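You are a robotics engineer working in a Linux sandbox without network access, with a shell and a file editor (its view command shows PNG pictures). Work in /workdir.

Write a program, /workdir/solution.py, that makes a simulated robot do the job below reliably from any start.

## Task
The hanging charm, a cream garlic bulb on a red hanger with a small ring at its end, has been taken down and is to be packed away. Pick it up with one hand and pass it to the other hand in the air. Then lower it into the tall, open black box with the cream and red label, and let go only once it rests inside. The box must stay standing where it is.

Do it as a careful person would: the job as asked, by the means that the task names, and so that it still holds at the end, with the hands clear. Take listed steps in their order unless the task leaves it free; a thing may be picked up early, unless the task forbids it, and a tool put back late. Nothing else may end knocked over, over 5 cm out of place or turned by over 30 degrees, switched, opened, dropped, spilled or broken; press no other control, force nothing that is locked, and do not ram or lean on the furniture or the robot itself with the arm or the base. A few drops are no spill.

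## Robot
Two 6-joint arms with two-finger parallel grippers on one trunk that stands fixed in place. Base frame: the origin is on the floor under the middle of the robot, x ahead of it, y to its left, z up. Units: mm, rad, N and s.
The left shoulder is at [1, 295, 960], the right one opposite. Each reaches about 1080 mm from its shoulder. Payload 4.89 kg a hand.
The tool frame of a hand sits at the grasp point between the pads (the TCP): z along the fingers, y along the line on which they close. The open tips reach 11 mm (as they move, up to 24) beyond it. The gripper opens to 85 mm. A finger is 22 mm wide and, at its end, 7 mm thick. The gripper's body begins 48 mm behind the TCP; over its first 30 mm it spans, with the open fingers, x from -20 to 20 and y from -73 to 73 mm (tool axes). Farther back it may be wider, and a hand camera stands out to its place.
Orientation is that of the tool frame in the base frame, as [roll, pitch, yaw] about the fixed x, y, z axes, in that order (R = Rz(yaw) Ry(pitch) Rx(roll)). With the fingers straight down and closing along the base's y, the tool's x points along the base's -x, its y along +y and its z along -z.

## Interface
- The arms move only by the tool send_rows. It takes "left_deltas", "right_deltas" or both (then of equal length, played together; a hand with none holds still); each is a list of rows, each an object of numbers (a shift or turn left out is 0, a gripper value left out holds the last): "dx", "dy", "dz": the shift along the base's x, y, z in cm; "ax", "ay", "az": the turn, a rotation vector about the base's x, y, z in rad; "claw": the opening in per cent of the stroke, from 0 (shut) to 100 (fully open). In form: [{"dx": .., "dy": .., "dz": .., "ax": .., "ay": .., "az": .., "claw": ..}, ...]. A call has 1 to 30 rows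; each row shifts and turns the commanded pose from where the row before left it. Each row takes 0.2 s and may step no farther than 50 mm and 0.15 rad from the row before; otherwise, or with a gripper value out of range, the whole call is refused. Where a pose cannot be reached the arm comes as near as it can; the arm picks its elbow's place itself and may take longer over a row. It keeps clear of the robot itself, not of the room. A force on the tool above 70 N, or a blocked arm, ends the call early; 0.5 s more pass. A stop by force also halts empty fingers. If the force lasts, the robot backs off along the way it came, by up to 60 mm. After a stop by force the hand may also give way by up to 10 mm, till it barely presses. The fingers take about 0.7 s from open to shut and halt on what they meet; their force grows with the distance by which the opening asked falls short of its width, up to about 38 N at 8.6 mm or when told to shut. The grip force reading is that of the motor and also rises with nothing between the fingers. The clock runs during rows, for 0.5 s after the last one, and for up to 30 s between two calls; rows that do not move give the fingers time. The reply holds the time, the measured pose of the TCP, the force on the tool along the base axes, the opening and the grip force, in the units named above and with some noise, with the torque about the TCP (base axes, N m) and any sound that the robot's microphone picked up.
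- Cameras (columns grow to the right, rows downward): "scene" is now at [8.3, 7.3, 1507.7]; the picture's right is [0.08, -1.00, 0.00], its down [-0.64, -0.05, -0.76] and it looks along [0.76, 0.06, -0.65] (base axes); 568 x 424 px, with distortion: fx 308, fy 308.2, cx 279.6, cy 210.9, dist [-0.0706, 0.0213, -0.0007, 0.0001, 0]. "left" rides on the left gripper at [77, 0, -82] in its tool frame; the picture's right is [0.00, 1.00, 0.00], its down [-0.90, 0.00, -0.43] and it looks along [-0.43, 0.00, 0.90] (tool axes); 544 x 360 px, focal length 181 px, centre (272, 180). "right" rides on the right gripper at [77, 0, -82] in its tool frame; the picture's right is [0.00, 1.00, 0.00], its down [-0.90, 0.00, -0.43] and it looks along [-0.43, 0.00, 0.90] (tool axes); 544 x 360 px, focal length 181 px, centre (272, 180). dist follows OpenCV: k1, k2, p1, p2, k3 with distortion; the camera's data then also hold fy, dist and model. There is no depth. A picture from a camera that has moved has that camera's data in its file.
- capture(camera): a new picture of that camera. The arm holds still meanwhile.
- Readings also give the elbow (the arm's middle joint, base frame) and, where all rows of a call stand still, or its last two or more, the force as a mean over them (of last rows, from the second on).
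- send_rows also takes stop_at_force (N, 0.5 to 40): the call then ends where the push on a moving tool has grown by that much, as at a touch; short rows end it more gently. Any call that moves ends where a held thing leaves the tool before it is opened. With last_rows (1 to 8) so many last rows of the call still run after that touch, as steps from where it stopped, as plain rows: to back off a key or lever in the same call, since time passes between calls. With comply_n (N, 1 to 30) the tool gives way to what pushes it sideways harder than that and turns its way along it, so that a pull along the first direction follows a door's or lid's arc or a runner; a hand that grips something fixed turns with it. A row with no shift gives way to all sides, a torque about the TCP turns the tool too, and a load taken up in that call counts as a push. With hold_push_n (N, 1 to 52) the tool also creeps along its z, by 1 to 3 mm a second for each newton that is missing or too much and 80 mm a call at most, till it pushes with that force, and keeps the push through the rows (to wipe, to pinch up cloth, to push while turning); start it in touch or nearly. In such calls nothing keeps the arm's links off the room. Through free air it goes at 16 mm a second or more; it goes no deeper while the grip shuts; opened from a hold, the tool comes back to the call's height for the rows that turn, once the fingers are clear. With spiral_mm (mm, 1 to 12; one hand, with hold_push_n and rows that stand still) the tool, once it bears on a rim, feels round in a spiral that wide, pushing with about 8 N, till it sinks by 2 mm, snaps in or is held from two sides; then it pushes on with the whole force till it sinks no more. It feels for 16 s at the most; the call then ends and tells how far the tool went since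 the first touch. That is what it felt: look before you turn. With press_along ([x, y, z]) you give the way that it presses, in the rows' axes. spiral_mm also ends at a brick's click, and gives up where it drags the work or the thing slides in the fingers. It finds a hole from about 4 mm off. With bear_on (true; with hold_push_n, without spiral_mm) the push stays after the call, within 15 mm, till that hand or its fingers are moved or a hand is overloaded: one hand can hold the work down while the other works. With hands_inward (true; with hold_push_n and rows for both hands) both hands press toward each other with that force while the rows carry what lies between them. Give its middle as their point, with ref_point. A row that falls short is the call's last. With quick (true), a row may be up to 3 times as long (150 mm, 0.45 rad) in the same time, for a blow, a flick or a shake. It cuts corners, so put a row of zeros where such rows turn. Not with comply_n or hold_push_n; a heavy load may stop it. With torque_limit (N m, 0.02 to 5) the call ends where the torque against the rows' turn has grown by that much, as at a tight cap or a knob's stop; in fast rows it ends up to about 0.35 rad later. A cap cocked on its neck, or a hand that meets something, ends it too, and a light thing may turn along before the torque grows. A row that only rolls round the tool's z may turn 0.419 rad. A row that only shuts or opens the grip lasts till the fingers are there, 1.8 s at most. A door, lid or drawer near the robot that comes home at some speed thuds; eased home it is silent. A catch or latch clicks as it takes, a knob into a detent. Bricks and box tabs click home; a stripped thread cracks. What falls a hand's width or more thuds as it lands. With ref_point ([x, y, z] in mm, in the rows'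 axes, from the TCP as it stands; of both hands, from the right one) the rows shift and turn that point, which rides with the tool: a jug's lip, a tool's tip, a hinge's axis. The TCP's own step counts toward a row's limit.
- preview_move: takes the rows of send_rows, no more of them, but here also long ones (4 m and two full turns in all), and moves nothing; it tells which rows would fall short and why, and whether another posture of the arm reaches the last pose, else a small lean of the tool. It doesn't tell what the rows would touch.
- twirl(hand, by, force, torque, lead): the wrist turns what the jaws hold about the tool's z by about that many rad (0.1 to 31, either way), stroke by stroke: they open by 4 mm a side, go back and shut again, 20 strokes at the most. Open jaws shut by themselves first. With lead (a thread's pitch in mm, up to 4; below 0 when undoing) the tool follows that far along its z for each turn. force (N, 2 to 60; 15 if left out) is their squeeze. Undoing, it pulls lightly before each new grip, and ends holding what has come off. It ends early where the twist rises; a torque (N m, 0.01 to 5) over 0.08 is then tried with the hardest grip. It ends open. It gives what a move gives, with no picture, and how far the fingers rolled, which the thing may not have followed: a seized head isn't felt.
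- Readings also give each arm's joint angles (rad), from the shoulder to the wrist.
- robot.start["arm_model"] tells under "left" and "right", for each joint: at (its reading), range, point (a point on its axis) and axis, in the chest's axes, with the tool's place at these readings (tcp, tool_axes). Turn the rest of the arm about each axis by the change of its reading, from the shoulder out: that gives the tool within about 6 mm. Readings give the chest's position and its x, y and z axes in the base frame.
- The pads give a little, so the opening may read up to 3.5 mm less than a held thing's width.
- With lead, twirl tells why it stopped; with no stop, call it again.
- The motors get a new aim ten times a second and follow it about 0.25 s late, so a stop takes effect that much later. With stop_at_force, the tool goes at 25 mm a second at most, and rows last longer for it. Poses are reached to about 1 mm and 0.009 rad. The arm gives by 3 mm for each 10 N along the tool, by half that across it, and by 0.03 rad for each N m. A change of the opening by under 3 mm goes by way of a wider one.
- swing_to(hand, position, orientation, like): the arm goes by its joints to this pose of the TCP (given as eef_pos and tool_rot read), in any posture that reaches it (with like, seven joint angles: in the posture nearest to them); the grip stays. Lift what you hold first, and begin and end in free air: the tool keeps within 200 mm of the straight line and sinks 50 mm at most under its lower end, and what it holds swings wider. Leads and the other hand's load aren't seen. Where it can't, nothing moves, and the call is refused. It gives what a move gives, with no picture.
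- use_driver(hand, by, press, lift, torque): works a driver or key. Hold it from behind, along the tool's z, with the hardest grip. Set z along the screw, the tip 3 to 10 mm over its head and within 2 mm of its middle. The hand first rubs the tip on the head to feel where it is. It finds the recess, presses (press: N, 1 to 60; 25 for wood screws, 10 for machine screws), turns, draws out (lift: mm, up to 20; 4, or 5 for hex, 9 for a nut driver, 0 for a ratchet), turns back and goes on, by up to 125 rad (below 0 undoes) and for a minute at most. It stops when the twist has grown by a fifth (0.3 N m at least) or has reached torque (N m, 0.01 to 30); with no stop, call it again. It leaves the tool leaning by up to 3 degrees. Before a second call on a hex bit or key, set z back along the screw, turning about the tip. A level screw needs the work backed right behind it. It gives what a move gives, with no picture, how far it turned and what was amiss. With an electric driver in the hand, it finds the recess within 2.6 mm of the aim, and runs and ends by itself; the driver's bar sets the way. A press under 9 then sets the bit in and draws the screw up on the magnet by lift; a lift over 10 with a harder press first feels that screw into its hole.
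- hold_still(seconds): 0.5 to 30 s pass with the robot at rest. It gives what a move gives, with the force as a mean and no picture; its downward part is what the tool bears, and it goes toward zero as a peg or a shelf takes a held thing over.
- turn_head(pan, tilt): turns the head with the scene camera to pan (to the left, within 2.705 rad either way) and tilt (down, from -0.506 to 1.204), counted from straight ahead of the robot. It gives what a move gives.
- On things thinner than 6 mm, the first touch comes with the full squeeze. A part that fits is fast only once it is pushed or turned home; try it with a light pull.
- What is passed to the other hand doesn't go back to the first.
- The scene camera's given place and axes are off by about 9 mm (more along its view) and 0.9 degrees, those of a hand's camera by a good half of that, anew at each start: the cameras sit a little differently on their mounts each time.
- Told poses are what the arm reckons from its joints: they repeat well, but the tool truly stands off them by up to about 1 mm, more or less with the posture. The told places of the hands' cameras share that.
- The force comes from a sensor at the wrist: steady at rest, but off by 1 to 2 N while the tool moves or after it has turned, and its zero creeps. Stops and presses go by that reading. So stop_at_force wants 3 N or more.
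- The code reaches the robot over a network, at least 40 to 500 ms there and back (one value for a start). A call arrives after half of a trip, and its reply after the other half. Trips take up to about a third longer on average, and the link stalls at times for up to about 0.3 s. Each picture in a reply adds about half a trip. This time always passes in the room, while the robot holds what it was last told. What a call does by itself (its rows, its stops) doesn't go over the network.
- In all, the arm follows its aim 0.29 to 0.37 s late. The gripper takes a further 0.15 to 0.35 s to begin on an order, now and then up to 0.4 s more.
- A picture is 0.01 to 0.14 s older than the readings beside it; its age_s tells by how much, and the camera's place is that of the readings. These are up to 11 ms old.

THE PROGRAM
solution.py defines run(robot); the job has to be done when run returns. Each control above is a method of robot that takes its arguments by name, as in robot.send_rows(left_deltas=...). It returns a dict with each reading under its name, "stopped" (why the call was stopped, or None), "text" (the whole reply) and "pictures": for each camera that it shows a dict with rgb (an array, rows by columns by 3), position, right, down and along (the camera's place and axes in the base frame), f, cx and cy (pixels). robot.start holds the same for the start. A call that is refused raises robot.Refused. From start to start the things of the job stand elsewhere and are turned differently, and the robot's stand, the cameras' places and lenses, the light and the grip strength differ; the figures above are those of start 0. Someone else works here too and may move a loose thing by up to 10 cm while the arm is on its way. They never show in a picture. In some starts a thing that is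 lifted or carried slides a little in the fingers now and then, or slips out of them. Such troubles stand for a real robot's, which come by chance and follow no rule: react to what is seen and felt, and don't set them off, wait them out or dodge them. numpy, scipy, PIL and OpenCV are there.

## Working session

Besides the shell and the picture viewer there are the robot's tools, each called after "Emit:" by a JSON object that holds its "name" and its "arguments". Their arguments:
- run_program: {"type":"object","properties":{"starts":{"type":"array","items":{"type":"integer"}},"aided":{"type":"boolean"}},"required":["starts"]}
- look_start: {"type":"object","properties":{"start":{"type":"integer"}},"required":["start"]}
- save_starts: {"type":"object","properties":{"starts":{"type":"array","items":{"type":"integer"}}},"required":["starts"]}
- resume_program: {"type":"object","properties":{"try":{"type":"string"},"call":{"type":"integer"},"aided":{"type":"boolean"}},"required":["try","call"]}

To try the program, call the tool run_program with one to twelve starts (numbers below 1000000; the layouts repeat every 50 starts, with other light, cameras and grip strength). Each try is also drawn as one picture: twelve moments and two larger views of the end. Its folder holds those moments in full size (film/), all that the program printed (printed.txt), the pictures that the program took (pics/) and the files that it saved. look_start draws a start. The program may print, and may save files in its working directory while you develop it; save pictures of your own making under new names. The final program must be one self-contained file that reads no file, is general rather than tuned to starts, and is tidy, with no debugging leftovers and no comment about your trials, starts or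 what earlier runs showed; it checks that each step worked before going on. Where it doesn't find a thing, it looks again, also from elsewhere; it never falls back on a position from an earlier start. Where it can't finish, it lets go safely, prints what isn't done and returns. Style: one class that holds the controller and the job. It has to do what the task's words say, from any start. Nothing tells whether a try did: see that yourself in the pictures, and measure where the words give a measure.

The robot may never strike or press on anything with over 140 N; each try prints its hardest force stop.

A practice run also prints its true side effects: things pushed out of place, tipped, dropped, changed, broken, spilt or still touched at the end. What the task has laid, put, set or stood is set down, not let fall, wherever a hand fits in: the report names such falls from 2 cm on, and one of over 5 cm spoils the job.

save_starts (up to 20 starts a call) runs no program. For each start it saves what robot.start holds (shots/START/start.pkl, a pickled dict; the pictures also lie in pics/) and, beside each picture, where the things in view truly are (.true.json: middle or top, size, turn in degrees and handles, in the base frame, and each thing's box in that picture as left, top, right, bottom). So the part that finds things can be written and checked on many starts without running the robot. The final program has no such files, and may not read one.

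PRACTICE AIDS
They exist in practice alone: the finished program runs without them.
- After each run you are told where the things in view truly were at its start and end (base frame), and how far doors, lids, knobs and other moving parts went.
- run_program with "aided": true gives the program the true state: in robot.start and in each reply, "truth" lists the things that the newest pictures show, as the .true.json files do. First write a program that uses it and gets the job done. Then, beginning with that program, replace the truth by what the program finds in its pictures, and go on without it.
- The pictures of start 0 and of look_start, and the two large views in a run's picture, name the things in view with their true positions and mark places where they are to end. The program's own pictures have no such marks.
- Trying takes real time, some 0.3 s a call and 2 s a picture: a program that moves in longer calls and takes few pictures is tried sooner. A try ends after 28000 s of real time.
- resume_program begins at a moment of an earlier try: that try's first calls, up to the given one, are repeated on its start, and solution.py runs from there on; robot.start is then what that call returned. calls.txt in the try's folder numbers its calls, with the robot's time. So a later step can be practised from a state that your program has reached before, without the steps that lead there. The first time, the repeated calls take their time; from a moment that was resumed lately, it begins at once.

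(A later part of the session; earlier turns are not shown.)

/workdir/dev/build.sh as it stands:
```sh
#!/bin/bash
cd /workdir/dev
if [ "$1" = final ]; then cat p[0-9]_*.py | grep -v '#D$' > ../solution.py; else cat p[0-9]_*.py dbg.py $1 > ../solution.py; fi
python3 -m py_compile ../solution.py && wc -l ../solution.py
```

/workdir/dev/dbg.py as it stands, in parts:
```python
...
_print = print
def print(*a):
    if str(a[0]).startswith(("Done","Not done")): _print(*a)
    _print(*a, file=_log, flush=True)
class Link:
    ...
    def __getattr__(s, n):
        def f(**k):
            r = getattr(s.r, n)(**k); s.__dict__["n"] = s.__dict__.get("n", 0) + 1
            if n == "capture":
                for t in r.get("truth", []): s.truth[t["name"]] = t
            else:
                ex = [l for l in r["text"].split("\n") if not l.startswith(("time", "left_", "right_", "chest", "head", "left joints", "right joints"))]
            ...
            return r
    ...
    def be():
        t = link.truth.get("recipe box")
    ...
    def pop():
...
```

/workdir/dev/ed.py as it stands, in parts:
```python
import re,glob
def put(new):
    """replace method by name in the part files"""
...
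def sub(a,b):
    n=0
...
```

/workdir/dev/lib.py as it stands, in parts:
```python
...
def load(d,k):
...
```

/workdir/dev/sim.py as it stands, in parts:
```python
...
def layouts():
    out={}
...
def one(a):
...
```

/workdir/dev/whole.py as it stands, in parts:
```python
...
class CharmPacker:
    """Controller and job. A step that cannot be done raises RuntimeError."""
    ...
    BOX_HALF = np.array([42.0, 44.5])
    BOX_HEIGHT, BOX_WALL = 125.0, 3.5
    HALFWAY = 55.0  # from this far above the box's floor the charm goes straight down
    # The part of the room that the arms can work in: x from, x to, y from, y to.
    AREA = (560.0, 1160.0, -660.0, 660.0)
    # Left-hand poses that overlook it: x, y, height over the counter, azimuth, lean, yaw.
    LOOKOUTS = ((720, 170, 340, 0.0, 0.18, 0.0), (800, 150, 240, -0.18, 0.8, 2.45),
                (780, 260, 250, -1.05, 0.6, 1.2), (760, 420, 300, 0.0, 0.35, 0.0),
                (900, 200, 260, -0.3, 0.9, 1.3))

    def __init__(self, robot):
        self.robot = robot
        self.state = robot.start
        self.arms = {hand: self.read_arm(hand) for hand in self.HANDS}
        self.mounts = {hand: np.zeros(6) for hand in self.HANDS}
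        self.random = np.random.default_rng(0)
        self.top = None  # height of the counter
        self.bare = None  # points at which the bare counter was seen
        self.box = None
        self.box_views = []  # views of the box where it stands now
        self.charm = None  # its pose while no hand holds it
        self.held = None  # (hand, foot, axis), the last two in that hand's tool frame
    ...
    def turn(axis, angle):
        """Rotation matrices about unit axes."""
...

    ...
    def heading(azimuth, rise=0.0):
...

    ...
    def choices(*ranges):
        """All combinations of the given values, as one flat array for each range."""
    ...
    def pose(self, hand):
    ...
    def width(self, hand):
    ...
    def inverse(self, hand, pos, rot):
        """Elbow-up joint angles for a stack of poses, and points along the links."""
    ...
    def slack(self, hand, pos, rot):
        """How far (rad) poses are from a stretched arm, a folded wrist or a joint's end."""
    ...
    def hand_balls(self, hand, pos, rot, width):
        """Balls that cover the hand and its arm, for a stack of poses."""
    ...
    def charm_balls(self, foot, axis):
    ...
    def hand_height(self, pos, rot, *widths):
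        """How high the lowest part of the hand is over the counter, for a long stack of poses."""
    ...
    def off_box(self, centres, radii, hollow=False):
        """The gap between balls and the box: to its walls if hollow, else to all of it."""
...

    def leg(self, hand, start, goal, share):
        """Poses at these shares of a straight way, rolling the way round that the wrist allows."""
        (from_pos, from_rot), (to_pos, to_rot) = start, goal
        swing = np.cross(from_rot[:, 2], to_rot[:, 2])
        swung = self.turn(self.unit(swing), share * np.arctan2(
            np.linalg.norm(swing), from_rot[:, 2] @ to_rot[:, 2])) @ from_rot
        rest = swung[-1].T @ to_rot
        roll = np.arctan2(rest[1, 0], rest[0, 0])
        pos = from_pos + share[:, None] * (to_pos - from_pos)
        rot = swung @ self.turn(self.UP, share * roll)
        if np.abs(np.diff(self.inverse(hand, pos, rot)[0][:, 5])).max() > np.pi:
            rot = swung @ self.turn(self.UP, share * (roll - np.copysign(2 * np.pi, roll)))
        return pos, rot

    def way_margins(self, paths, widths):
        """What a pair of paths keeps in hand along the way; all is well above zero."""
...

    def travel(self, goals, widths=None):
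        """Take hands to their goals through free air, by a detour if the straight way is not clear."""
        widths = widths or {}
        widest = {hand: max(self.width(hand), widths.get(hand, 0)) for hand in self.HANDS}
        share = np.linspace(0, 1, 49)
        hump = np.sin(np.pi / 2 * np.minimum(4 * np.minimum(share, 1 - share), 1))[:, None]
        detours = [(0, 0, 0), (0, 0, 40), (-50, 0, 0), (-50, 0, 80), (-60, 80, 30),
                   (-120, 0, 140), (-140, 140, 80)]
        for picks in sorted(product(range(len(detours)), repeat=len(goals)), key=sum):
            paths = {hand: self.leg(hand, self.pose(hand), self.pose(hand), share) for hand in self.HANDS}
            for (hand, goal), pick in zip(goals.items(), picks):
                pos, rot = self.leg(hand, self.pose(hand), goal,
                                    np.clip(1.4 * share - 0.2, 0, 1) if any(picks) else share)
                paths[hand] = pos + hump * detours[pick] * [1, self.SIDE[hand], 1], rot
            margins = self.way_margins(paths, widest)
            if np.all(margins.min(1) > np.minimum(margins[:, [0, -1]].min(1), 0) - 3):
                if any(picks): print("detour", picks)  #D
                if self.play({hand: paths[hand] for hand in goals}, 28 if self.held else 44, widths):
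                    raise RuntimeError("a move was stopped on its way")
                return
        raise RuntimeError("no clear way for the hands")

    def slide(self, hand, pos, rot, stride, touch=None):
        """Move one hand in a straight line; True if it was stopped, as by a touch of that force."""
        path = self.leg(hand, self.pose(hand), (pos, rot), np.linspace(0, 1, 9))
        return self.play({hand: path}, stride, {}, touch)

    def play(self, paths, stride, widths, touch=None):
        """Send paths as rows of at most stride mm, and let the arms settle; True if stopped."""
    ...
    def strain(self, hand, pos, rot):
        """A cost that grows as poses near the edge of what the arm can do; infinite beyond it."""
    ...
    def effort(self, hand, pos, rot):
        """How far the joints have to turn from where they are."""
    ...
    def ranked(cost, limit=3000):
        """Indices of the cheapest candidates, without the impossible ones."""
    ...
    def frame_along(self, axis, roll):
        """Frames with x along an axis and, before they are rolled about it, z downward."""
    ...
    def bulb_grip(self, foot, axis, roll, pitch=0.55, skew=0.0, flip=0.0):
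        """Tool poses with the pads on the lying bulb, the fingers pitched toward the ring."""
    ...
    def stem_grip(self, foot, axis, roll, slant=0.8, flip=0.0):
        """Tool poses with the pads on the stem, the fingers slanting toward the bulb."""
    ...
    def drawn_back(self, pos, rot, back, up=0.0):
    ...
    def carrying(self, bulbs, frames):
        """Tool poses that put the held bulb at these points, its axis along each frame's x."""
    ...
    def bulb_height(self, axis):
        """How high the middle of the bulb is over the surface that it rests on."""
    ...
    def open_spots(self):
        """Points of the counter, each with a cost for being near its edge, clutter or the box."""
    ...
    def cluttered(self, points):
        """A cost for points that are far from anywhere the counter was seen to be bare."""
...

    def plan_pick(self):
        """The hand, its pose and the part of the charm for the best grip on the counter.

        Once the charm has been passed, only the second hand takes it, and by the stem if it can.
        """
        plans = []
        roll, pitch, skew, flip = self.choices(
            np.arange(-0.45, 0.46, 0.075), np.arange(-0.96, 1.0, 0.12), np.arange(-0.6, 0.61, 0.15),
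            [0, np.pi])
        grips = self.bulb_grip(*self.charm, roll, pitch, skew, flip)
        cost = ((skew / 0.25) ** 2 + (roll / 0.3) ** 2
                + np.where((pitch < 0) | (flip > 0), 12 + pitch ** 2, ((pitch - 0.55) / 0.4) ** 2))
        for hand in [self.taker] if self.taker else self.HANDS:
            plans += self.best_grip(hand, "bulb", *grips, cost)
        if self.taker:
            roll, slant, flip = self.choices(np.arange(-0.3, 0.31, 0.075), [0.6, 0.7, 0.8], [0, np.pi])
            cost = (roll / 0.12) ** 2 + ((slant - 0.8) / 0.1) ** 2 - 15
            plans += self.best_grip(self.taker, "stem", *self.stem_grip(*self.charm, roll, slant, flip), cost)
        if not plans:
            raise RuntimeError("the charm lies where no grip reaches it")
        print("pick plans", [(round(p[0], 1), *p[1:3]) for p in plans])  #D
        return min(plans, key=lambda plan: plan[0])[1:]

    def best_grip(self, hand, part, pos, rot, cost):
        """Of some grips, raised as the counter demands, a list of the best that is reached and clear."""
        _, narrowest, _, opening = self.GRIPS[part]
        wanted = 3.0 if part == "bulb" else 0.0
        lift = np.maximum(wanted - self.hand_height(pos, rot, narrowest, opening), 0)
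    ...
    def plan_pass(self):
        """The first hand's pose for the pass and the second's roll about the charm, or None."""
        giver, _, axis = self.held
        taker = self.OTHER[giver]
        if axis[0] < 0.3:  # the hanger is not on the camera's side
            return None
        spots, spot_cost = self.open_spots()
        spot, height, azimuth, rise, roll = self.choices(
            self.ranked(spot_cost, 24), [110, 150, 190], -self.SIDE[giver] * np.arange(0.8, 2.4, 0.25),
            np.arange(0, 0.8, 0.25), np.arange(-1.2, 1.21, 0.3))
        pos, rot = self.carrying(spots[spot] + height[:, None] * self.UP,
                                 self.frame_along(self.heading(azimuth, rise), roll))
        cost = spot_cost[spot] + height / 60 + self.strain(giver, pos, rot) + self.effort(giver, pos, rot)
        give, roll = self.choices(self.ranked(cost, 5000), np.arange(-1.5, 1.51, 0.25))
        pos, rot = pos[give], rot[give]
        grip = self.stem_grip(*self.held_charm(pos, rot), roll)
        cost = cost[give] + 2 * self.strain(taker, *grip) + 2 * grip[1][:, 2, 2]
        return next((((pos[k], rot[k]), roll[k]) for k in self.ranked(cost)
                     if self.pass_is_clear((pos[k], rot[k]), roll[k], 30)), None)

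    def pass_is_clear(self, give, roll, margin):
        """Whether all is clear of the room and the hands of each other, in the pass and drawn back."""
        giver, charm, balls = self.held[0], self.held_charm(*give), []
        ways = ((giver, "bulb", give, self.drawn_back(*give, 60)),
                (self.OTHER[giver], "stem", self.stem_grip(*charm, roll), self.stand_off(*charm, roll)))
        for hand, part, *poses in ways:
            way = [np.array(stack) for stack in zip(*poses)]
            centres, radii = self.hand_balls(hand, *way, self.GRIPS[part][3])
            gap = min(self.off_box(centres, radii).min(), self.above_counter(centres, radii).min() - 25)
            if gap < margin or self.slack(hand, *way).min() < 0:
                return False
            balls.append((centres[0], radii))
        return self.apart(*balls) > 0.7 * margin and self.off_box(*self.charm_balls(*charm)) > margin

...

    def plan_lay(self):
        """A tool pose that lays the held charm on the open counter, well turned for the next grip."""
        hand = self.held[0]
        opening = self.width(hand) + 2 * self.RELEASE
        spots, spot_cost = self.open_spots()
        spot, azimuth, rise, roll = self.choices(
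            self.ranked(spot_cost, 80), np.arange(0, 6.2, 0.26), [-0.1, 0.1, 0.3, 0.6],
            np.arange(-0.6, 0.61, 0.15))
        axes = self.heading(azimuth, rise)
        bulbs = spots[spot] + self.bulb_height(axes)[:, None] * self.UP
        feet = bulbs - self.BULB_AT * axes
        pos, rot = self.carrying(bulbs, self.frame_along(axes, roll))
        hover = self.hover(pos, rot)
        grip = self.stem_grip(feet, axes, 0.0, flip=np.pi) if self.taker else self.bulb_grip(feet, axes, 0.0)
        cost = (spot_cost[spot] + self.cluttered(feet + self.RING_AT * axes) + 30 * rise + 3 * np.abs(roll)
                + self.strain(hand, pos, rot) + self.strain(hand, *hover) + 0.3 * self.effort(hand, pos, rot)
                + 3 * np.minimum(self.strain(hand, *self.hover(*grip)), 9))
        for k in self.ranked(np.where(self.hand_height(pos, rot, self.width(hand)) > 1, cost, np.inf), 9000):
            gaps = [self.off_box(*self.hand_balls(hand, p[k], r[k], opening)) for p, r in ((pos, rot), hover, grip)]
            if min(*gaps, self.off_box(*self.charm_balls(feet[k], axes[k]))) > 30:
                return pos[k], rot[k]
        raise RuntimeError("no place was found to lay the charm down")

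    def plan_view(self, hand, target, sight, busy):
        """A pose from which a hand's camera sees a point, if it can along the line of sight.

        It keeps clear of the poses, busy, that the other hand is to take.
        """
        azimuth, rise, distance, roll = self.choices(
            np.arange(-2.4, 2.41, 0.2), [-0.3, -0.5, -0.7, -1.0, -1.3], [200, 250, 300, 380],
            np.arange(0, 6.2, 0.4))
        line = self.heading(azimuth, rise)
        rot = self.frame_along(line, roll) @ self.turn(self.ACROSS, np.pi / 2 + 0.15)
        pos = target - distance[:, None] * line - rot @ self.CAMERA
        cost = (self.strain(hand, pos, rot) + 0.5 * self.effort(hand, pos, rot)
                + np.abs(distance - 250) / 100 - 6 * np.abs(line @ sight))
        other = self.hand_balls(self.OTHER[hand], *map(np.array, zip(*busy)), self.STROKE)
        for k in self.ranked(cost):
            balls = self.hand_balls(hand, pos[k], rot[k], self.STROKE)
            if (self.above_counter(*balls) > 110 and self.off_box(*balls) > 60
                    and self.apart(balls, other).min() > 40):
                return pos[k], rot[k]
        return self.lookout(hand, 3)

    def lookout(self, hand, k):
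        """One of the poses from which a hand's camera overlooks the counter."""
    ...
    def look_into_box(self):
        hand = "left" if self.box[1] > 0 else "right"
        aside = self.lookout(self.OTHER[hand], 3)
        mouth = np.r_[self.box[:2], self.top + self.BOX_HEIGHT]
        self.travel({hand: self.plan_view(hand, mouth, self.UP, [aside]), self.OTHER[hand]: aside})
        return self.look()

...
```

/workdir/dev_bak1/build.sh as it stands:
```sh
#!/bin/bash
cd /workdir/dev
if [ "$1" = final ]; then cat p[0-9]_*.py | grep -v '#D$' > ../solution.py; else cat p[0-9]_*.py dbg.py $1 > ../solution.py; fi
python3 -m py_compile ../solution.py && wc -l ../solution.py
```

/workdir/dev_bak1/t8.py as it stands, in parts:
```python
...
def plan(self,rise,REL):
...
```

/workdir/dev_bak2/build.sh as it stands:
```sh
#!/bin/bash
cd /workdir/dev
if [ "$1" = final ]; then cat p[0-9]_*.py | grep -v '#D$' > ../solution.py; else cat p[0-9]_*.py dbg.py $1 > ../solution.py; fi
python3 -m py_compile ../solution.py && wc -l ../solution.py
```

```bash
cd /workdir/dev && python3 - <<'EOF'
from lib import *
for s in (156,168):
    c,V,T=load(f'../runs/012_start{s}',6)
    print(s,[round(float(c.slack(h,*c.pose(h))),3) for h in c.HANDS], c.slack('left',*c.drawn_back(*c.pose('left'),60)))
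from ed import *
sub("if gap < margin or self.slack(hand, *way).min() < 0:","if min(gap, 20 + 150 * self.slack(hand, *way).min()) < margin:")
EOF
export OMP_NUM_THREADS=1 OPENBLAS_NUM_THREADS=1; python3 sim.py plain | grep -c 'OK.*lb rs v'; for m in spin spin2; do python3 sim.py $m 1 3 > /tmp/$m.txt 2>&1; grep -c OK /tmp/$m.txt; grep 'BAD\|lay\|Error\|no ' /tmp/$m.txt | sed 's/ v([0-9,.]*)//g; s/ \[[0-9. ]*\] *|/,/g' | cut -c1-200; done
```

```text
156 [0.534, 0.087] 0.40422162232034026
168 [0.527, 0.107] 0.39276091985033174
20
37
 5/1 BAD [816.  46.] az168 box[ 907. -119.] gap85 cpu17 rb ls lay ls lay ls lay  -2.7 0.31,  -2.7 0.5,  -1.6 0.63,  -2.4 0.37,  -2.6 0.38 [25.35 42.28]
 6/1 OK  [921.  93.] az138 box[ 911. -270.] gap249 cpu12 lb lay lb rs  8.0 0.49,  8.1 0.5 [17.13 27.11]
 8/1 OK  [976.  86.] az136 box[840. -82.] gap134 cpu7 lb lay lb rs  8.0 0.28,  8.1 0.28 [16.68 27.54]
10/1 BAD [944.  17.] az-10 box[ 863. -227.] gap179 cpu20 rb ls lay ls lay ls lay  -1.5 0.54,  -2.3 0.74,  -2.3 0.63,  -1.6 0.57,  -2.7 0.53 [39.99 83.93]
13/1 OK  [975. 119.] az146 box[920. -83.] gap125 cpu14 lb lay lb rs  7.3 0.22,  7.3 0.23 [12.59 31.75]
18/1 OK  [967.  58.] az-166 box[ 788. -220.] gap217 cpu5 lb lay lb rs  7.8 0.89,  7.8 0.89 [20.27 24.19]
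 3/2 OK  [892.  39.] az125 box[833. -66.] gap44 cpu16 lb lay lb rs  8.0 0.37,  8.0 0.37 [19.83 24.84]
 6/2 BAD [920.  50.] az93 box[ 911. -270.] gap186 cpu14 rb ls lay ls lay ls lay  -2.2 0.25,  -1.8 0.35,  -2.8 0.38,  -2.3 0.24,  -2.3 0.25 [37.83 66.46]
 8/2 OK  [1006.  124.] az168 box[840. -82.] gap184 cpu14 lb lay lb rs  8.0 0.28,  8.1 0.28 [16.68 27.54]
14/2 OK  [985.  85.] az111 box[ 855. -294.] gap280 cpu4 lb lay lb rs  7.7 0.29,  7.6 0.29 [19.59 24.79]
24
 0/1 BAD [974. 123.] az-51 box[857. -60.] gap140 cpu0  the charm lies where no grip re | the charm lies where no grip re | the charm lies where no grip re | the charm lies where no grip re | the charm
 1/1 BAD [937.  76.] az16 box[ 814. -234.] gap230 cpu36 rb lay  -6.0 0.59, no clear way for the hands | no clear way for the hands | no clear way for the hands | no clear way for the hands
 2/1 OK  [870. 160.] az31 box[841. -83.] gap153 cpu5 rb lay rs  -5.7 0.42,  8.0 0.45,  8.1 0.45 [19.93 24.74]
 3/1 OK  [860. 148.] az160 box[833. -66.] gap126 cpu19 rs lay rs  7.5 0.24, no clear way for the hands |  8.2 0.35, no clear way for the hands |  8.0 0.23 [19.4  25.26]
 4/1 BAD [922.  79.] az172 box[879.   2.] gap18 cpu1  the charm lies where no grip re | the charm lies where no grip re | the charm lies where no grip re | the charm lies where no grip re | the charm 
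 6/1 OK  [921.  93.] az138 box[ 911. -270.] gap249 cpu20 rb lay rs lay rs  -5.6 0.21,  8.0 0.57, no clear way for the hands |  8.1 0.56, no clear way for the hands
 8/1 BAD [976.  86.] az136 box[840. -82.] gap134 cpu0  the charm lies where no grip re | the charm lies where no grip re | the charm lies where no grip re | the charm lies where no grip re | the charm
 9/1 OK  [792. 124.] az4 box[783. -89.] gap148 cpu6 rb lay rs  -3.7 0.29,  8.0 0.81,  8.0 0.81 [20.15 24.45]
10/1 BAD [944.  17.] az-10 box[ 863. -227.] gap179 cpu37 rb lay rb lay rb lay rb  -5.4 0.35,  -6.1 0.46,  -6.1 0.28,  -5.8 0.54,  -5.9 0.33 [ 33.19 104.45]
12/1 BAD [946. 159.] az22 box[ 871. -253.] gap326 cpu31 rb lay  -6.1 0.35, no clear way for the hands | no clear way for the hands | no clear way for the hands | no clear way for the hands
13/1 BAD [975. 119.] az146 box[920. -83.] gap125 cpu0  the charm lies where no grip re | the charm lies where no grip re | the charm lies where no grip re | the charm lies where no grip re | the charm
15/1 OK  [905.  75.] az-71 box[ 839. -130.] gap104 cpu7 rb lay rs  -3.4 0.81,  8.0 0.51,  8.0 0.51 [19.88 24.7 ]
16/1 BAD [921. 230.] az78 box[ 867. -216.] gap327 cpu25 rb lay  -5.9 0.31, no clear way for the hands | no clear way for the hands | no clear way for the hands | no clear way for the hands
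17/1 OK  [965.  12.] az-48 box[ 865. -106.] gap86 cpu8 rb lay rs  -6.4 0.63,  8.2 0.54,  8.2 0.53 [20.23 24.47]
19/1 OK  [960. 125.] az28 box[ 785. -176.] gap231 cpu8 rb lay rb lay rb lay rs  -3.9 0.24,  -5.4 0.44,  -5.4 0.35,  8.1 0.93,  8.0 0.93 [22.15 22.23]
 0/2 BAD [912. 164.] az-67 box[857. -60.] gap113 cpu0  the charm lies where no grip re | the charm lies where no grip re | the charm lies where no grip re | the charm lies where no grip re | the charm
 1/2 OK  [952.  93.] az-91 box[ 814. -234.] gap243 cpu3 rb lay rs  -3.2 0.42,  8.2 0.95,  8.2 0.95 [20.56 24.06]
 2/2 OK  [791. 152.] az28 box[841. -83.] gap158 cpu5 rb lay rs  -4.0 0.26,  8.0 0.45,  8.1 0.45 [19.93 24.74]
 3/2 OK  [892.  39.] az125 box[833. -66.] gap44 cpu19 rs lay rs  7.3 0.24, no clear way for the hands |  7.7 0.31, no clear way for the hands |  7.9 0.24 [21.29 22.92]
 4/2 OK  [793. 128.] az-43 box[879.   2.] gap23 cpu7 rb lay rs  -3.4 0.53,  7.9 0.25,  8.0 0.25 [16.33 27.95]
 5/2 OK  [924.  19.] az30 box[ 907. -119.] gap45 cpu4 rb lay rs  -3.6 0.35,  7.9 0.47,  7.9 0.47 [15.74 28.51]
 6/2 BAD [920.  50.] az93 box[ 911. -270.] gap186 cpu13 rb lay rb lay rb lay rb  -3.9 0.33,  -4.1 0.24,  -5.8 0.6,  -5.7 0.51,  -5.7 0.64 [ 27.96 116.96]
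 7/2 BAD [868. 116.] az52 box[ 805. -362.] gap364 cpu35 rb lay  -4.2 0.31, no clear way for the hands | no clear way for the hands | no clear way for the hands | no clear way for the hands
 8/2 BAD [1006.  124.] az168 box[840. -82.] gap184 cpu0  the charm lies where no grip re | the charm lies where no grip re | the charm lies where no grip re | the charm lies where no grip re | the cha
 9/2 BAD [863. 221.] az-19 box[783. -89.] gap250 cpu50 rb lay lay lay lay lay lay  -6.6 0.23, no clear way for the hands |  -5.8 0.22, no clear way for the hands |  -5.2 0.53 [ 43.62 102.13]
13/2 OK  [882.  31.] az-121 box[920. -83.] gap24 cpu6 rb lay rs  -2.5 0.98,  7.7 0.21,  7.7 0.22 [17.27 27.56]
14/2 BAD [985.  85.] az111 box[ 855. -294.] gap280 cpu0  the charm lies where no grip re | the charm lies where no grip re | the charm lies where no grip re | the charm lies where no grip re | the cha
15/2 BAD [964. 125.] az91 box[ 839. -130.] gap160 cpu1  the charm lies where no grip re | the charm lies where no grip re | the charm lies where no grip re | the charm lies where no grip re | the char
17/2 OK  [983. -18.] az-2 box[ 865. -106.] gap40 cpu8 rb lay rs  -2.7 0.26,  8.2 0.54,  8.2 0.53 [20.23 24.47]
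18/2 BAD [955.  89.] az22 box[ 788. -220.] gap230 cpu27 rb lay rb lay rb lay rb  -6.7 0.25,  -5.5 0.47,  -5.2 0.26,  -6.4 0.51,  -5.7 0.38 [74.04 57.29]
19/2 OK  [857.  95.] az26 box[ 785. -176.] gap167 cpu5 rb lay rs  -5.6 0.44,  8.1 0.95,  8.1 0.95 [20.87 23.69]
```

```bash
cd /workdir/dev && cat > e5.py <<'EOF'
from ed import *
put('''
    def plan_pick(self):
        """The hand, the part of the charm and the tool pose for the best grip on the counter.

        The first hand takes the bulb with its camera over the hanger, and the second the stem.
        Any other grip only serves to lay the charm down again in a better place.
        """
        roll, pitch, skew, flip = self.choices(
            np.arange(-0.45, 0.46, 0.075), np.arange(-1.08, 1.1, 0.12), np.arange(-0.75, 0.76, 0.15),
            [0, np.pi])
        bulb = self.bulb_grip(*self.charm, roll, pitch, skew, flip)
        askew = (skew / 0.25) ** 2 + (roll / 0.3) ** 2
        hand, makeshift = self.picker(), askew + 20 + 10 * pitch ** 2
        if self.taker:
            roll, slant, flip = self.choices(np.arange(-0.3, 0.31, 0.075), [0.6, 0.7, 0.8], [0, np.pi])
            stem = self.stem_grip(*self.charm, roll, slant, flip)
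            options = [(hand, "stem", stem, (roll / 0.12) ** 2 + ((slant - 0.8) / 0.1) ** 2)]
        else:
            proper = np.where((pitch < 0) | (flip > 0), np.inf, askew + ((pitch - 0.55) / 0.4) ** 2)
            options = [(hand, "bulb", bulb, proper), (self.OTHER[hand], "bulb", bulb, makeshift + 100)]
        plans = [self.best_grip(*option) for option in options + [(hand, "bulb", bulb, makeshift)]]
        if not any(plans):
            self.charm = None
            raise RuntimeError("the charm lies where no grip reaches it")
        print("pick plans", [(round(p[0], 1), *p[1:3]) for p in plans if p])  #D
        return min(filter(None, plans), key=lambda plan: plan[0])[1:]
''')
sub('''    def plan_pick(self):''','''    def picker(self):
        """The hand that is to pick the charm up: before the pass, the one away from the box."""
        return self.taker or ("right" if self.box[1] > 40 else "left")

    def plan_pick(self):''')
put('''
    def best_grip(self, hand, part, poses, cost):
        """The cheapest of some grips that is reached and clear, raised as the counter demands."""
        (pos, rot), (_, narrowest, _, opening) = poses, self.GRIPS[part]
        wanted = 3.0 if part == "bulb" else 0.0
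        lift = np.maximum(wanted - self.hand_height(pos, rot, narrowest, opening), 0)
        pos = pos + lift[:, None] * self.UP
        way = np.linspace(pos, self.hover(pos, rot)[0], 3), np.array([rot] * 3)
        cost = cost + np.where(lift < 9, lift / 4, np.inf) + self.strain(hand, *way).max(0)
        best = self.ranked(cost)
        for group in np.array_split(best, 10) if len(best) > 100 else [best]:
            balls = self.hand_balls(hand, way[0][:, group], way[1][:, group], opening)
            gap = self.off_box(*balls).min(0)
            total = cost[group] + np.where(gap > 6, np.maximum(25 - gap, 0) / 8, np.inf)
            for k in self.ranked(total, 1):
                return total[k], hand, part, (pos[group[k]], rot[group[k]])
        return None
''')
sub('''        if axis[0] < 0.3:  # the hanger is not on the camera's side''','''        if giver != self.picker() or axis[0] < 0.3:  # a makeshift grip''')
put('''
    def plan_lay(self):
        """A tool pose that lays the held charm on the open counter, well turned for the next grip."""
        hand, picker = self.held[0], self.picker()
        opening = self.width(hand) + 2 * self.RELEASE
        spots, spot_cost = self.open_spots()
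        spot, azimuth, rise, roll = self.choices(
            self.ranked(spot_cost, 100), np.arange(0, 6.2, 0.26), [-0.1, 0.1, 0.3, 0.6],
            np.arange(-0.6, 0.61, 0.15))
        axes = self.heading(azimuth, rise)
        bulbs = spots[spot] + self.bulb_height(axes)[:, None] * self.UP
        feet = bulbs - self.BULB_AT * axes
        lay = self.carrying(bulbs, self.frame_along(axes, roll))
        hover = self.hover(*lay)
        grip = (self.stem_grip if self.taker else self.bulb_grip)(feet, self.heading(azimuth, -0.1), 0.0)
        wrist = self.drawn_back(*grip, 290)[0] - self.arms[picker]["points"][0]
        cost = (spot_cost[spot] + self.cluttered(feet + self.RING_AT * axes) + 30 * rise + 3 * abs(roll)
                + self.strain(hand, *lay) + self.strain(hand, *hover) + 0.3 * self.effort(hand, *lay)
                + np.maximum(np.linalg.norm(wrist, axis=1) - 780, 0) / 8)
        for k in self.ranked(np.where(self.hand_height(*lay, self.width(hand)) > 1, cost, np.inf), 9000):
            balls = [self.hand_balls(h, pos[k], rot[k], opening)
                     for h, (pos, rot) in ((hand, lay), (hand, hover), (picker, grip))]
            if all(self.off_box(*b) > 30 for b in balls + [self.charm_balls(feet[k], axes[k])]):
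                return lay[0][k], lay[1][k]
        raise RuntimeError("no place was found to lay the charm down")
''')
sub("(-120, 0, 140), (-140, 140, 80)]","(-120, 0, 140), (-140, 140, 80), (-260, 140, 100)]")
EOF
python3 e5.py; cat > s.sh <<'EOF'
export OMP_NUM_THREADS=1 OPENBLAS_NUM_THREADS=1
python3 sim.py $1 $2 $3 > /tmp/$1.txt 2>&1; echo $1 $(grep -c OK /tmp/$1.txt) of $(wc -l < /tmp/$1.txt), lay $(grep -c lay /tmp/$1.txt); grep 'BAD\|lay.*lay\|Error\|no ' /tmp/$1.txt | sed 's/ v([0-9,.]*)//g; s/ \[[0-9. ]*\] *|/,/g' | cut -c1-150
EOF
chmod +x s.sh; ./s.sh spin 1 3; ./s.sh spin2 1 3
```

```text
spin 40 of 40, lay 6
spin2 31 of 40, lay 23
 4/1 BAD [922.  79.] az172 box[879.   2.] gap18 cpu3  the charm lies where no grip re | the charm lies where no grip re | the charm lies where no grip
 8/1 BAD [976.  86.] az136 box[840. -82.] gap134 cpu2  the charm lies where no grip re | the charm lies where no grip re | the charm lies where no gri
12/1 BAD [946. 159.] az22 box[ 871. -253.] gap326 cpu39 rb lay  -6.1 0.43, no clear way for the hands | no clear way for the hands | no clear way for 
13/1 BAD [975. 119.] az146 box[920. -83.] gap125 cpu2  the charm lies where no grip re | the charm lies where no grip re | the charm lies where no gri
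16/1 BAD [921. 230.] az78 box[ 867. -216.] gap327 cpu39 rb lay  -4.0 0.47, no clear way for the hands | no clear way for the hands | no clear way for 
 0/2 BAD [912. 164.] az-67 box[857. -60.] gap113 cpu2  the charm lies where no grip re | the charm lies where no grip re | the charm lies where no gri
 3/2 OK  [892.  39.] az125 box[833. -66.] gap44 cpu25 rs lay rs  7.3 0.24, no clear way for the hands |  7.7 0.31, no clear way for the hands |  7.9 0
 8/2 BAD [1006.  124.] az168 box[840. -82.] gap184 cpu2  the charm lies where no grip re | the charm lies where no grip re | the charm lies where no g
14/2 BAD [985.  85.] az111 box[ 855. -294.] gap280 cpu2  the charm lies where no grip re | the charm lies where no grip re | the charm lies where no g
15/2 BAD [964. 125.] az91 box[ 839. -130.] gap160 cpu2  the charm lies where no grip re | the charm lies where no grip re | the charm lies where no gr
```

```bash
cd /workdir/dev && cat > t13.py <<'EOF'
from sim import *
o=CharmPacker.way_margins; rec=[]
def wm(s,p,w):
    m=o(s,p,w); rec.append((m,p)); return m
CharmPacker.way_margins=wm
ot=CharmPacker.travel
def tr(s,g,w=None):
    rec.clear()
    try: ot(s,g,w)
    except RuntimeError:
        sc=[(m.min(1)-np.minimum(m[:,[0,-1]].min(1),0)) for m,p in rec]; k=np.argmax([x.min() for x in sc]); m,p=rec[k]
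        print(k,sc[k].round(),m[sc[k].argmin()].round())
        print(s.inverse('right',*p['right'])[0][::6]); raise SystemExit
CharmPacker.travel=tr
L=layouts()
for n,sd in((12,1),(3,2),(16,1)):
    try: one((n,L[n],'spin2',sd))
    except SystemExit: pass
EOF
OMP_NUM_THREADS=1 python3 t13.py
```

```text
62 [ -3.  49.  69. 202.  18.   8.  17.] [ 37.  62.  73.  86. 103. 122. 133. 144. 151. 157. 160. 154. 144. 131. 119. 108.  96.  85.  74.  65.  56.  47.  39.  33.  28.  26.  26.  22.  19.  20.  19.  16.  10.
   6.   7.  11.  20.  30.  41.  53.  49.  44.  35.  23.   5.  -3.   7.  12.  30.]
[[ 0.17  0.92  0.57  1.39  0.96 -2.01]
 [ 0.06  0.31  1.36  1.5   0.98 -2.13]
 [ 0.12  0.04  1.59  1.62  1.16 -2.  ]
 [ 0.29  0.02  1.62  1.78  1.42 -1.8 ]
 [ 0.47  0.04  1.62  1.86  1.72 -1.61]
 [ 0.65  0.11  1.59  1.84  2.01 -1.43]
 [ 0.8   0.21  1.52  1.72  2.28 -1.21]
 [ 0.85  0.5   1.26  1.56  2.49 -1.05]
 [ 0.77  1.14  0.33  1.38  2.5  -1.18]]
36 [-20.  42.  79.  81. -15.  11.  32.  14. -17.  97.] [ 17.  29.  23.   6.  -9. -20. -14.  -2.   7.  20.  34.  45.  54.  62.  71.  81.  92. 103. 113. 123. 133. 142. 151. 161. 170. 181. 191. 202. 212. 223. 235. 246. 255.
 252. 249. 247. 245. 243. 238. 231. 223. 212. 202. 195. 192. 175. 146. 116.  87.]
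[[ 0.66  1.22  0.27  1.78  2.48 -1.56]
 [ 0.66  1.27  0.09  1.65  2.48 -1.56]
 [ 0.6   1.06  0.37  1.79  2.29 -1.51]
 [ 0.52  0.92  0.5   1.82  2.05 -1.44]
 [ 0.44  0.83  0.52  1.77  1.81 -1.35]
 [ 0.34  0.8   0.47  1.66  1.57 -1.28]
 [ 0.25  0.83  0.32  1.47  1.34 -1.21]
 [ 0.17  0.91  0.1   1.25  1.15 -1.17]
 [ 0.17  0.8   0.41  1.44  1.15 -1.17]]
62 [-12.  50.  72. 131.  24.  12.  18.] [ 33.  62.  64.  71.  81.  98. 117. 135. 145. 143. 138. 132. 125. 117. 105.  91.  79.  67.  56.  47.  38.  32.  30.  34.  24.  17.  14.  17.  12.   7.   5.  -1.  -3.
 -10. -12.  -9.  -1.   8.  19.  28.  23.  30.  14.   1.   4.   1.   9.  17.  16.]
[[ 0.16  1.01  0.39  1.22  0.93  1.18]
 [ 0.05  0.36  1.29  1.39  0.95  1.06]
 [ 0.1   0.07  1.56  1.55  1.13  0.65]
 [ 0.26  0.01  1.62  1.75  1.37  0.24]
 [ 0.44  0.01  1.65  1.86  1.66 -0.19]
 [ 0.63  0.05  1.65  1.88  1.97 -0.63]
 [ 0.8   0.14  1.62  1.8   2.26 -1.05]
 [ 0.86  0.41  1.4   1.71  2.48 -1.43]
 [ 0.77  0.96  0.7   1.66  2.48 -1.57]]
```

```bash
cd /workdir/dev && cat > e6.py <<'EOF'
from ed import *
put('''
    def travel(self, goals, widths=None):
        """Take both hands to their goals through free air, by way of their own sides if need be."""
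        widths = widths or {}
        aside = {hand: self.lookout(hand, self.ASIDE) for hand in self.HANDS}
        direct = self.route(goals, widths)
        for stage in [goals] if direct else [aside, goals]:
            paths = direct or self.route(stage, widths)
            if not paths:
                raise RuntimeError("no clear way for the hands")
            if self.play(paths, 28 if self.held else 44, widths):
                raise RuntimeError("a move was stopped on its way")
''')
sub('''    def travel(self''','''    def route(self, goals, widths):
        """Clear paths for both hands to their goals, with the least detour, or None."""
        widest = {hand: max(self.width(hand), widths.get(hand, 0)) for hand in self.HANDS}
        share = np.linspace(0, 1, 49)
        hump = np.sin(np.pi / 2 * np.minimum(4 * np.minimum(share, 1 - share), 1))[:, None]
        for picks in sorted(product(range(len(self.DETOURS)), repeat=2), key=sum):
            progress = np.clip(1.4 * share - 0.2, 0, 1) if any(picks) else share
            paths = {}
            for hand, pick in zip(goals, picks):
                pos, rot = self.leg(hand, goals[hand], progress)
                paths[hand] = pos + hump * self.DETOURS[pick] * [1, self.SIDE[hand], 1], rot
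            margins = self.way_margins(paths, widest)
            if np.all(margins.min(1) > np.minimum(margins[:, [0, -1]].min(1), 0) - 3):
                if any(picks): print("detour", picks)  #D
                return paths
        return None

    def travel(self''')
sub('''    def leg(self, hand, start, goal, share):''','''    def leg(self, hand, goal, share):''')
sub('''(to_pos, to_rot) = start, goal''','''(to_pos, to_rot) = self.pose(hand), goal''')
sub('''self.leg(hand, self.pose(hand), (pos, rot), np''','''self.leg(hand, (pos, rot), np''')
sub('''                (900, 200, 260, -0.3, 0.9, 1.3))
''','''                (900, 200, 260, -0.3, 0.9, 1.3))
    ASIDE = 3  # the one of them that is out of the other arm's way
    # By how much a path may bulge: ahead, toward the arm's own side, up.
    DETOURS = ((0, 0, 0), (0, 0, 40), (-50, 0, 0), (-50, 0, 80), (-60, 80, 30), (-120, 0, 140),
               (-140, 140, 80), (-260, 140, 100))
''')
sub("return self.lookout(hand, 3)","return self.lookout(hand, self.ASIDE)")
sub("self.lookout(self.OTHER[hand], 3)","self.lookout(self.OTHER[hand], self.ASIDE)")
EOF
python3 e6.py; ./s.sh spin2 1 3 | grep -v 'no grip'
cat > hook.py <<'EOF'
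def HOOK(c, link):
    SC = {(858,-59):"charm_moved",(815,-233):"box_moved",(842,-81):"slip_left",(833,-68):"slip_right",(879,2):"slip_box",(907,-120):"slant",
          (913,-273):"slip_right0",(805,-362):"slip_right",(783,-89):"slip_lift",(865,-227):"slip_left",(903,-312):"offset",(873,-254):"bulb_pivot"}
    st = {}
    def after(name, f):
        o = getattr(c, name)
        def g(*a, **k):
            r = o(*a, **k); f(); return r
        setattr(c, name, g)
    def before(name, f):
        o = getattr(c, name)
        def g(*a, **k):
            f(); return o(*a, **k)
        setattr(c, name, g)
    def once(n):
        if st.get("sc") == n and not st.get("done"):
            st["done"] = 1; _print("HOOK", n); print("HOOK", n); return True
    def surveyed():
        st["sc"] = SC[min(SC, key=lambda k: np.linalg.norm(c.box[:2] - k))]
        if once("charm_moved"): c.charm = (c.charm[0] + [-55, 70, 0], c.turn(c.UP, 0.3) @ c.charm[1])
    after("survey", surveyed)
    def passed():
        if once("box_moved"):
            d = np.array([50., -70, 0]); c.box = c.box + d
            for v in c.box_views: v["place"] = v["place"] + d
    after("pass_over", passed)
    def arm(n, row):
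        if once(n): st["slip"] = row
    before("pass_over", lambda: arm("slip_left", 10))
    after("grasp", lambda: arm("slip_lift", 7))
    before("stow", lambda: (arm("slip_right", 7), arm("slip_right0", 1)))
    after("check_stow", lambda: arm("slip_box", 0))
    send = link.__getattr__("send_rows")
    def send_rows(**k):
        if "slip" in st and c.held:
            rows = k[c.held[0] + "_deltas"]; i = min(st.pop("slip"), len(rows) - 5)
            rows[i]["claw"] = (c.width(c.held[0]) + 22) / .85; rows[i + 4]["claw"] = 0
            send(**k); return send(**{c.held[0] + "_deltas": [{"claw": 0}, {}]})
        return send(**k)
    link.send_rows = send_rows
    sg, bg, gr = c.stem_grip, c.bulb_grip, c.grasp
    def grasp(hand, part, charm):
        pos, rot = c.pose(hand)
        if part == "stem" and once("slant"):
            r2 = rot @ c.turn(c.ACROSS, 0.35); c.slide(hand, pos + rot @ c.PINCH - r2 @ c.PINCH, r2, 10)
        elif part == "stem" and once("offset"):
            c.slide(hand, pos + 9 * charm[1], rot, 10)
        elif part == "bulb" and once("bulb_pivot"):
            r2 = rot @ c.turn(c.ACROSS, 0.45); c.slide(hand, pos + 10 * (rot - r2)[:, 2] - 5 * r2[:, 2], r2, 10)
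        p2, r2 = c.pose(hand); M = r2 @ rot.T
        gr(hand, part, (p2 + M @ (charm[0] - pos), M @ charm[1]))
    c.grasp = grasp
EOF
./build.sh hook.py
```

```text
spin2 33 of 40, lay 23
 3/2 OK  [892.  39.] az125 box[833. -66.] gap44 cpu39 rs lay rs  7.3 0.24, no clear way for the hands |  7.7 0.31, no clear way for the hands |  7.9 0
1328 ../solution.py
```

Emit:
{"name": "run_program", "arguments": {"starts": [200,201,202,203,204,205,206,207,209,210,261,212], "aided": true}}

```text
start 200: the program ran to its end; ended at 111 s after 44 calls; force stops 0; side effects: none; picture: runs/013_start200/film.png
truly, at the start (base frame, mm): garlic charm middle [880.0, 96.0, 955.0], turned -167.0 degrees; recipe box middle [858.0, -59.0, 1002.0], turned 17.0 degrees
truly, at the end (base frame, mm): garlic charm middle [868.0, -65.0, 1014.0], turned 156.0 degrees; recipe box middle [858.0, -59.0, 1002.0], turned 17.0 degrees
truly, parts that move: utensil drawer slides from 0 (shut) to 360 (open) mm: 0 at the start, 0 to 0 on the way, 0 at the end; kitchen scale tare button slides from 0 (shut) to 2 (open) mm: -0 at the start, -0 to -0 on the way, -0 at the end
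HOOK charm_moved
Done: the charm was passed to the other hand and stands in the box.
survey pick !something has been moved@25 pick pass_over stow search

start 201: the program ran to its end; ended at 112 s after 45 calls; force stops 0; side effects: none; picture: runs/013_start201/film.png
truly, at the start (base frame, mm): garlic charm middle [880.0, 96.0, 955.0], turned -167.0 degrees; recipe box middle [815.0, -233.0, 1002.0], turned -29.0 degrees
truly, at the end (base frame, mm): garlic charm middle [811.0, -225.0, 1014.0], turned -98.0 degrees; recipe box middle [815.0, -233.0, 1002.0], turned -29.0 degrees
truly, parts that move: utensil drawer slides from 0 (shut) to 360 (open) mm: 0 at the start, 0 to 0 on the way, 0 at the end; kitchen scale tare button slides from 0 (shut) to 2 (open) mm: -0 at the start, -0 to -0 on the way, -0 at the end
HOOK box_moved
Done: the charm was passed to the other hand and stands in the box.
survey pick pass_over stow !the charm is not lined up with the box@70 stow search

start 202: the program ran to its end; ended at 163 s after 60 calls; force stops 0; side effects: none; picture: runs/013_start202/film.png
truly, at the start (base frame, mm): garlic charm middle [830.0, 96.0, 955.0], turned -167.0 degrees; recipe box middle [842.0, -81.0, 1002.0], turned 97.0 degrees
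truly, at the end (base frame, mm): garlic charm middle [849.0, -89.0, 1013.0], turned 180.0 degrees; recipe box middle [842.0, -81.0, 1002.0], turned 97.0 degrees
truly, parts that move: utensil drawer slides from 0 (shut) to 360 (open) mm: 0 at the start, 0 to 0 on the way, 0 at the end; kitchen scale tare button slides from 0 (shut) to 2 (open) mm: -0 at the start, -0 to -0 on the way, -0 at the end
HOOK slip_left
Done: the charm was passed to the other hand and stands in the box.
survey pick pass_over !the charm slipped out of the fingers@55 search pick pass_over stow search

start 203: the program ran to its end; ended at 243 s after 98 calls; force stops 0; side effects: garlic charm was dropped, not set down; picture: runs/013_start203/film.png
truly, at the start (base frame, mm): garlic charm middle [880.0, 96.0, 955.0], turned -167.0 degrees; recipe box middle [833.0, -68.0, 1002.0], turned -151.0 degrees
truly, at the end (base frame, mm): garlic charm middle [840.0, 56.0, 1009.0], turned 120.0 degrees; recipe box middle [833.0, -68.0, 1002.0], turned -151.0 degrees; utensil drawer middle [943.0, 56.0, 772.0], slid to 0.0 (shut 0.0, open 360.0); kitchen scale tare button middle [1084.0, 225.0, 959.0], slid to -0.0 (shut 0.0, open 2.0); potato masher middle [1090.0, -120.0, 970.0], turned -86.0 degrees; kitchen scale middle [1170.0, 280.0, 949.0], turned -90.0 degrees
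truly, parts that move: utensil drawer slides from 0 (shut) to 360 (open) mm: 0 at the start, 0 to 0 on the way, 0 at the end; kitchen scale tare button slides from 0 (shut) to 2 (open) mm: -0 at the start, -0 to -0 on the way, -0 at the end
HOOK slip_right
Not done: the charm is not in the box.
survey pick pass_over stow !the charm slipped out of the fingers@78 search pick !something has been moved@133 pick !something has been moved@137 pick !the charm is no longer between the fingers@148 search pick !something has been moved@206 pick !something has been moved@211 pick !something has been moved@215 pick !something has been moved@224 pick !something has been moved@234 pick !something has been moved@242 give_up

start 204: the program ran to its end; ended at 93 s after 41 calls; force stops 0; side effects: garlic charm was dropped, not set down; picture: runs/013_start204/film.png
truly, at the start (base frame, mm): garlic charm middle [880.0, 146.0, 955.0], turned -167.0 degrees; recipe box middle [879.0, 2.0, 1002.0], turned 64.0 degrees
truly, at the end (base frame, mm): garlic charm middle [875.0, -22.0, 1014.0], turned -125.0 degrees; recipe box middle [879.0, 2.0, 1002.0], turned 64.0 degrees
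truly, parts that move: utensil drawer slides from 0 (shut) to 360 (open) mm: 0 at the start, 0 to 0 on the way, 0 at the end; kitchen scale tare button slides from 0 (shut) to 2 (open) mm: -0 at the start, -0 to -0 on the way, -0 at the end
HOOK slip_box
Not done as asked: the charm is in the box, but it slipped in before it was set down.
survey pick pass_over stow !the charm slipped out of the fingers@83 search

start 205: the program ran to its end; ended at 165 s after 67 calls; force stops 0; side effects: none; picture: runs/013_start205/film.png
truly, at the start (base frame, mm): garlic charm middle [880.0, 46.0, 955.0], turned -167.0 degrees; recipe box middle [907.0, -120.0, 1002.0], turned -2.0 degrees
truly, at the end (base frame, mm): garlic charm middle [907.0, -99.0, 1014.0], turned -153.0 degrees; recipe box middle [907.0, -120.0, 1002.0], turned -2.0 degrees
truly, parts that move: kitchen scale tare button slides from 0 (shut) to 2 (open) mm: -0 at the start, -0 to -0 on the way, -0 at the end; utensil drawer slides from 0 (shut) to 360 (open) mm: 0 at the start, 0 to 0 on the way, 0 at the end; cutlery drawer slides from 0 (shut) to 360 (open) mm: 0 at the start, 0 to 0 on the way, 0 at the end
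HOOK slant
Done: the charm was passed to the other hand and stands in the box.
survey pick pass_over stow !the charm is not lined up with the box@72 lay_down pick stow search

start 206: the program ran to its end; ended at 161 s after 60 calls; force stops 0; side effects: none; picture: runs/013_start206/film.png
truly, at the start (base frame, mm): garlic charm middle [880.0, 96.0, 955.0], turned -167.0 degrees; recipe box middle [913.0, -273.0, 1002.0], turned 132.0 degrees
truly, at the end (base frame, mm): garlic charm middle [928.0, -271.0, 1012.0], turned -139.0 degrees; recipe box middle [913.0, -273.0, 1002.0], turned 132.0 degrees
truly, parts that move: utensil drawer slides from 0 (shut) to 360 (open) mm: 0 at the start, 0 to 0 on the way, 0 at the end; kitchen scale tare button slides from 0 (shut) to 2 (open) mm: -0 at the start, -0 to -0 on the way, -0 at the end; cutlery drawer slides from 0 (shut) to 360 (open) mm: 0 at the start, 0 to 0 on the way, 0 at the end
HOOK slip_right0
Done: the charm was passed to the other hand and stands in the box.
survey pick pass_over stow !the charm slipped out of the fingers@81 search pick stow search

start 207: the program ran to its end; ended at 156 s after 75 calls; force stops 0; side effects: none; picture: runs/013_start207/film.png
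truly, at the start (base frame, mm): garlic charm middle [880.0, 46.0, 955.0], turned -167.0 degrees; recipe box middle [805.0, -362.0, 1002.0], turned -113.0 degrees
truly, at the end (base frame, mm): garlic charm middle [796.0, -376.0, 1014.0], turned 75.0 degrees; recipe box middle [805.0, -362.0, 1002.0], turned -113.0 degrees
truly, parts that move: kitchen scale tare button slides from 0 (shut) to 2 (open) mm: -0 at the start, -0 to -0 on the way, -0 at the end; utensil drawer slides from 0 (shut) to 360 (open) mm: 0 at the start, 0 to 0 on the way, 0 at the end; cutlery drawer slides from 0 (shut) to 360 (open) mm: 0 at the start, 0 to 0 on the way, 0 at the end
HOOK slip_right
Done: the charm was passed to the other hand and stands in the box.
survey pick pass_over stow !the charm slipped out of the fingers@71 search pick !something has been moved@81 pick !something has been moved@87 pick !something has been moved@91 pick !something has been moved@98 pick stow search

start 209: the program ran to its end; ended at 131 s after 63 calls; force stops 0; side effects: none; picture: runs/013_start209/film.png
truly, at the start (base frame, mm): garlic charm middle [880.0, 146.0, 955.0], turned -167.0 degrees; recipe box middle [783.0, -89.0, 1002.0], turned -78.0 degrees
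truly, at the end (base frame, mm): garlic charm middle [786.0, -90.0, 1014.0], turned 104.0 degrees; recipe box middle [783.0, -89.0, 1002.0], turned -78.0 degrees
truly, parts that move: utensil drawer slides from 0 (shut) to 360 (open) mm: 0 at the start, 0 to 0 on the way, 0 at the end; kitchen scale tare button slides from 0 (shut) to 2 (open) mm: -0 at the start, -0 to -0 on the way, -0 at the end
HOOK slip_lift
Done: the charm was passed to the other hand and stands in the box.
survey pick !the charm slipped out of the fingers@40 search pick pass_over !the charm has shifted in the hand@74 pass_over stow search

start 210: the program ran to its end; ended at 143 s after 60 calls; force stops 0; side effects: none; picture: runs/013_start210/film.png
truly, at the start (base frame, mm): garlic charm middle [880.0, 46.0, 955.0], turned -167.0 degrees; recipe box middle [865.0, -227.0, 1002.0], turned 156.0 degrees
truly, at the end (base frame, mm): garlic charm middle [861.0, -236.0, 1014.0], turned 151.0 degrees; recipe box middle [865.0, -227.0, 1002.0], turned 156.0 degrees
truly, parts that move: kitchen scale tare button slides from 0 (shut) to 2 (open) mm: -0 at the start, -0 to -0 on the way, -0 at the end; utensil drawer slides from 0 (shut) to 360 (open) mm: 0 at the start, 0 to 0 on the way, 0 at the end
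HOOK slip_left
Done: the charm was passed to the other hand and stands in the box.
survey pick pass_over !the charm slipped out of the fingers@48 search pick pass_over stow search

start 261: the program ran to its end; ended at 162 s after 70 calls; force stops 0; side effects: none; picture: runs/013_start261/film.png
truly, at the start (base frame, mm): garlic charm middle [880.0, 96.0, 955.0], turned -167.0 degrees; recipe box middle [903.0, -312.0, 1002.0], turned -76.0 degrees
truly, at the end (base frame, mm): garlic charm middle [929.0, -331.0, 1014.0], turned -179.0 degrees; recipe box middle [911.0, -326.0, 1002.0], turned -77.0 degrees
truly, parts that move: utensil drawer slides from 0 (shut) to 360 (open) mm: 0 at the start, 0 to 0 on the way, 0 at the end; kitchen scale tare button slides from 0 (shut) to 2 (open) mm: -0 at the start, -0 to -0 on the way, -0 at the end; cutlery drawer slides from 0 (shut) to 360 (open) mm: 0 at the start, 0 to 0 on the way, 0 at the end
HOOK offset
Done: the charm was passed to the other hand and stands in the box.
survey pick pass_over !the charm slipped out of the fingers@58 search pick !an arm fell short of its goal@84 pick !an arm fell short of its goal@105 pick stow search

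start 212: the program ran to its end; ended at 109 s after 46 calls; force stops 0; side effects: none; picture: runs/013_start212/film.png
truly, at the start (base frame, mm): garlic charm middle [880.0, 96.0, 955.0], turned -167.0 degrees; recipe box middle [873.0, -254.0, 1002.0], turned -180.0 degrees
truly, at the end (base frame, mm): garlic charm middle [886.0, -260.0, 1014.0], turned 118.0 degrees; recipe box middle [873.0, -254.0, 1002.0], turned 180.0 degrees
truly, parts that move: kitchen scale tare button slides from 0 (shut) to 2 (open) mm: -0 at the start, -0 to -0 on the way, -0 at the end; utensil drawer slides from 0 (shut) to 360 (open) mm: 0 at the start, 0 to 0 on the way, 0 at the end; cutlery drawer slides from 0 (shut) to 360 (open) mm: 0 at the start, 0 to 0 on the way, 0 at the end
HOOK bulb_pivot
Done: the charm was passed to the other hand and stands in the box.
survey pick pass_over !the charm has shifted in the hand@53 pass_over stow search
```

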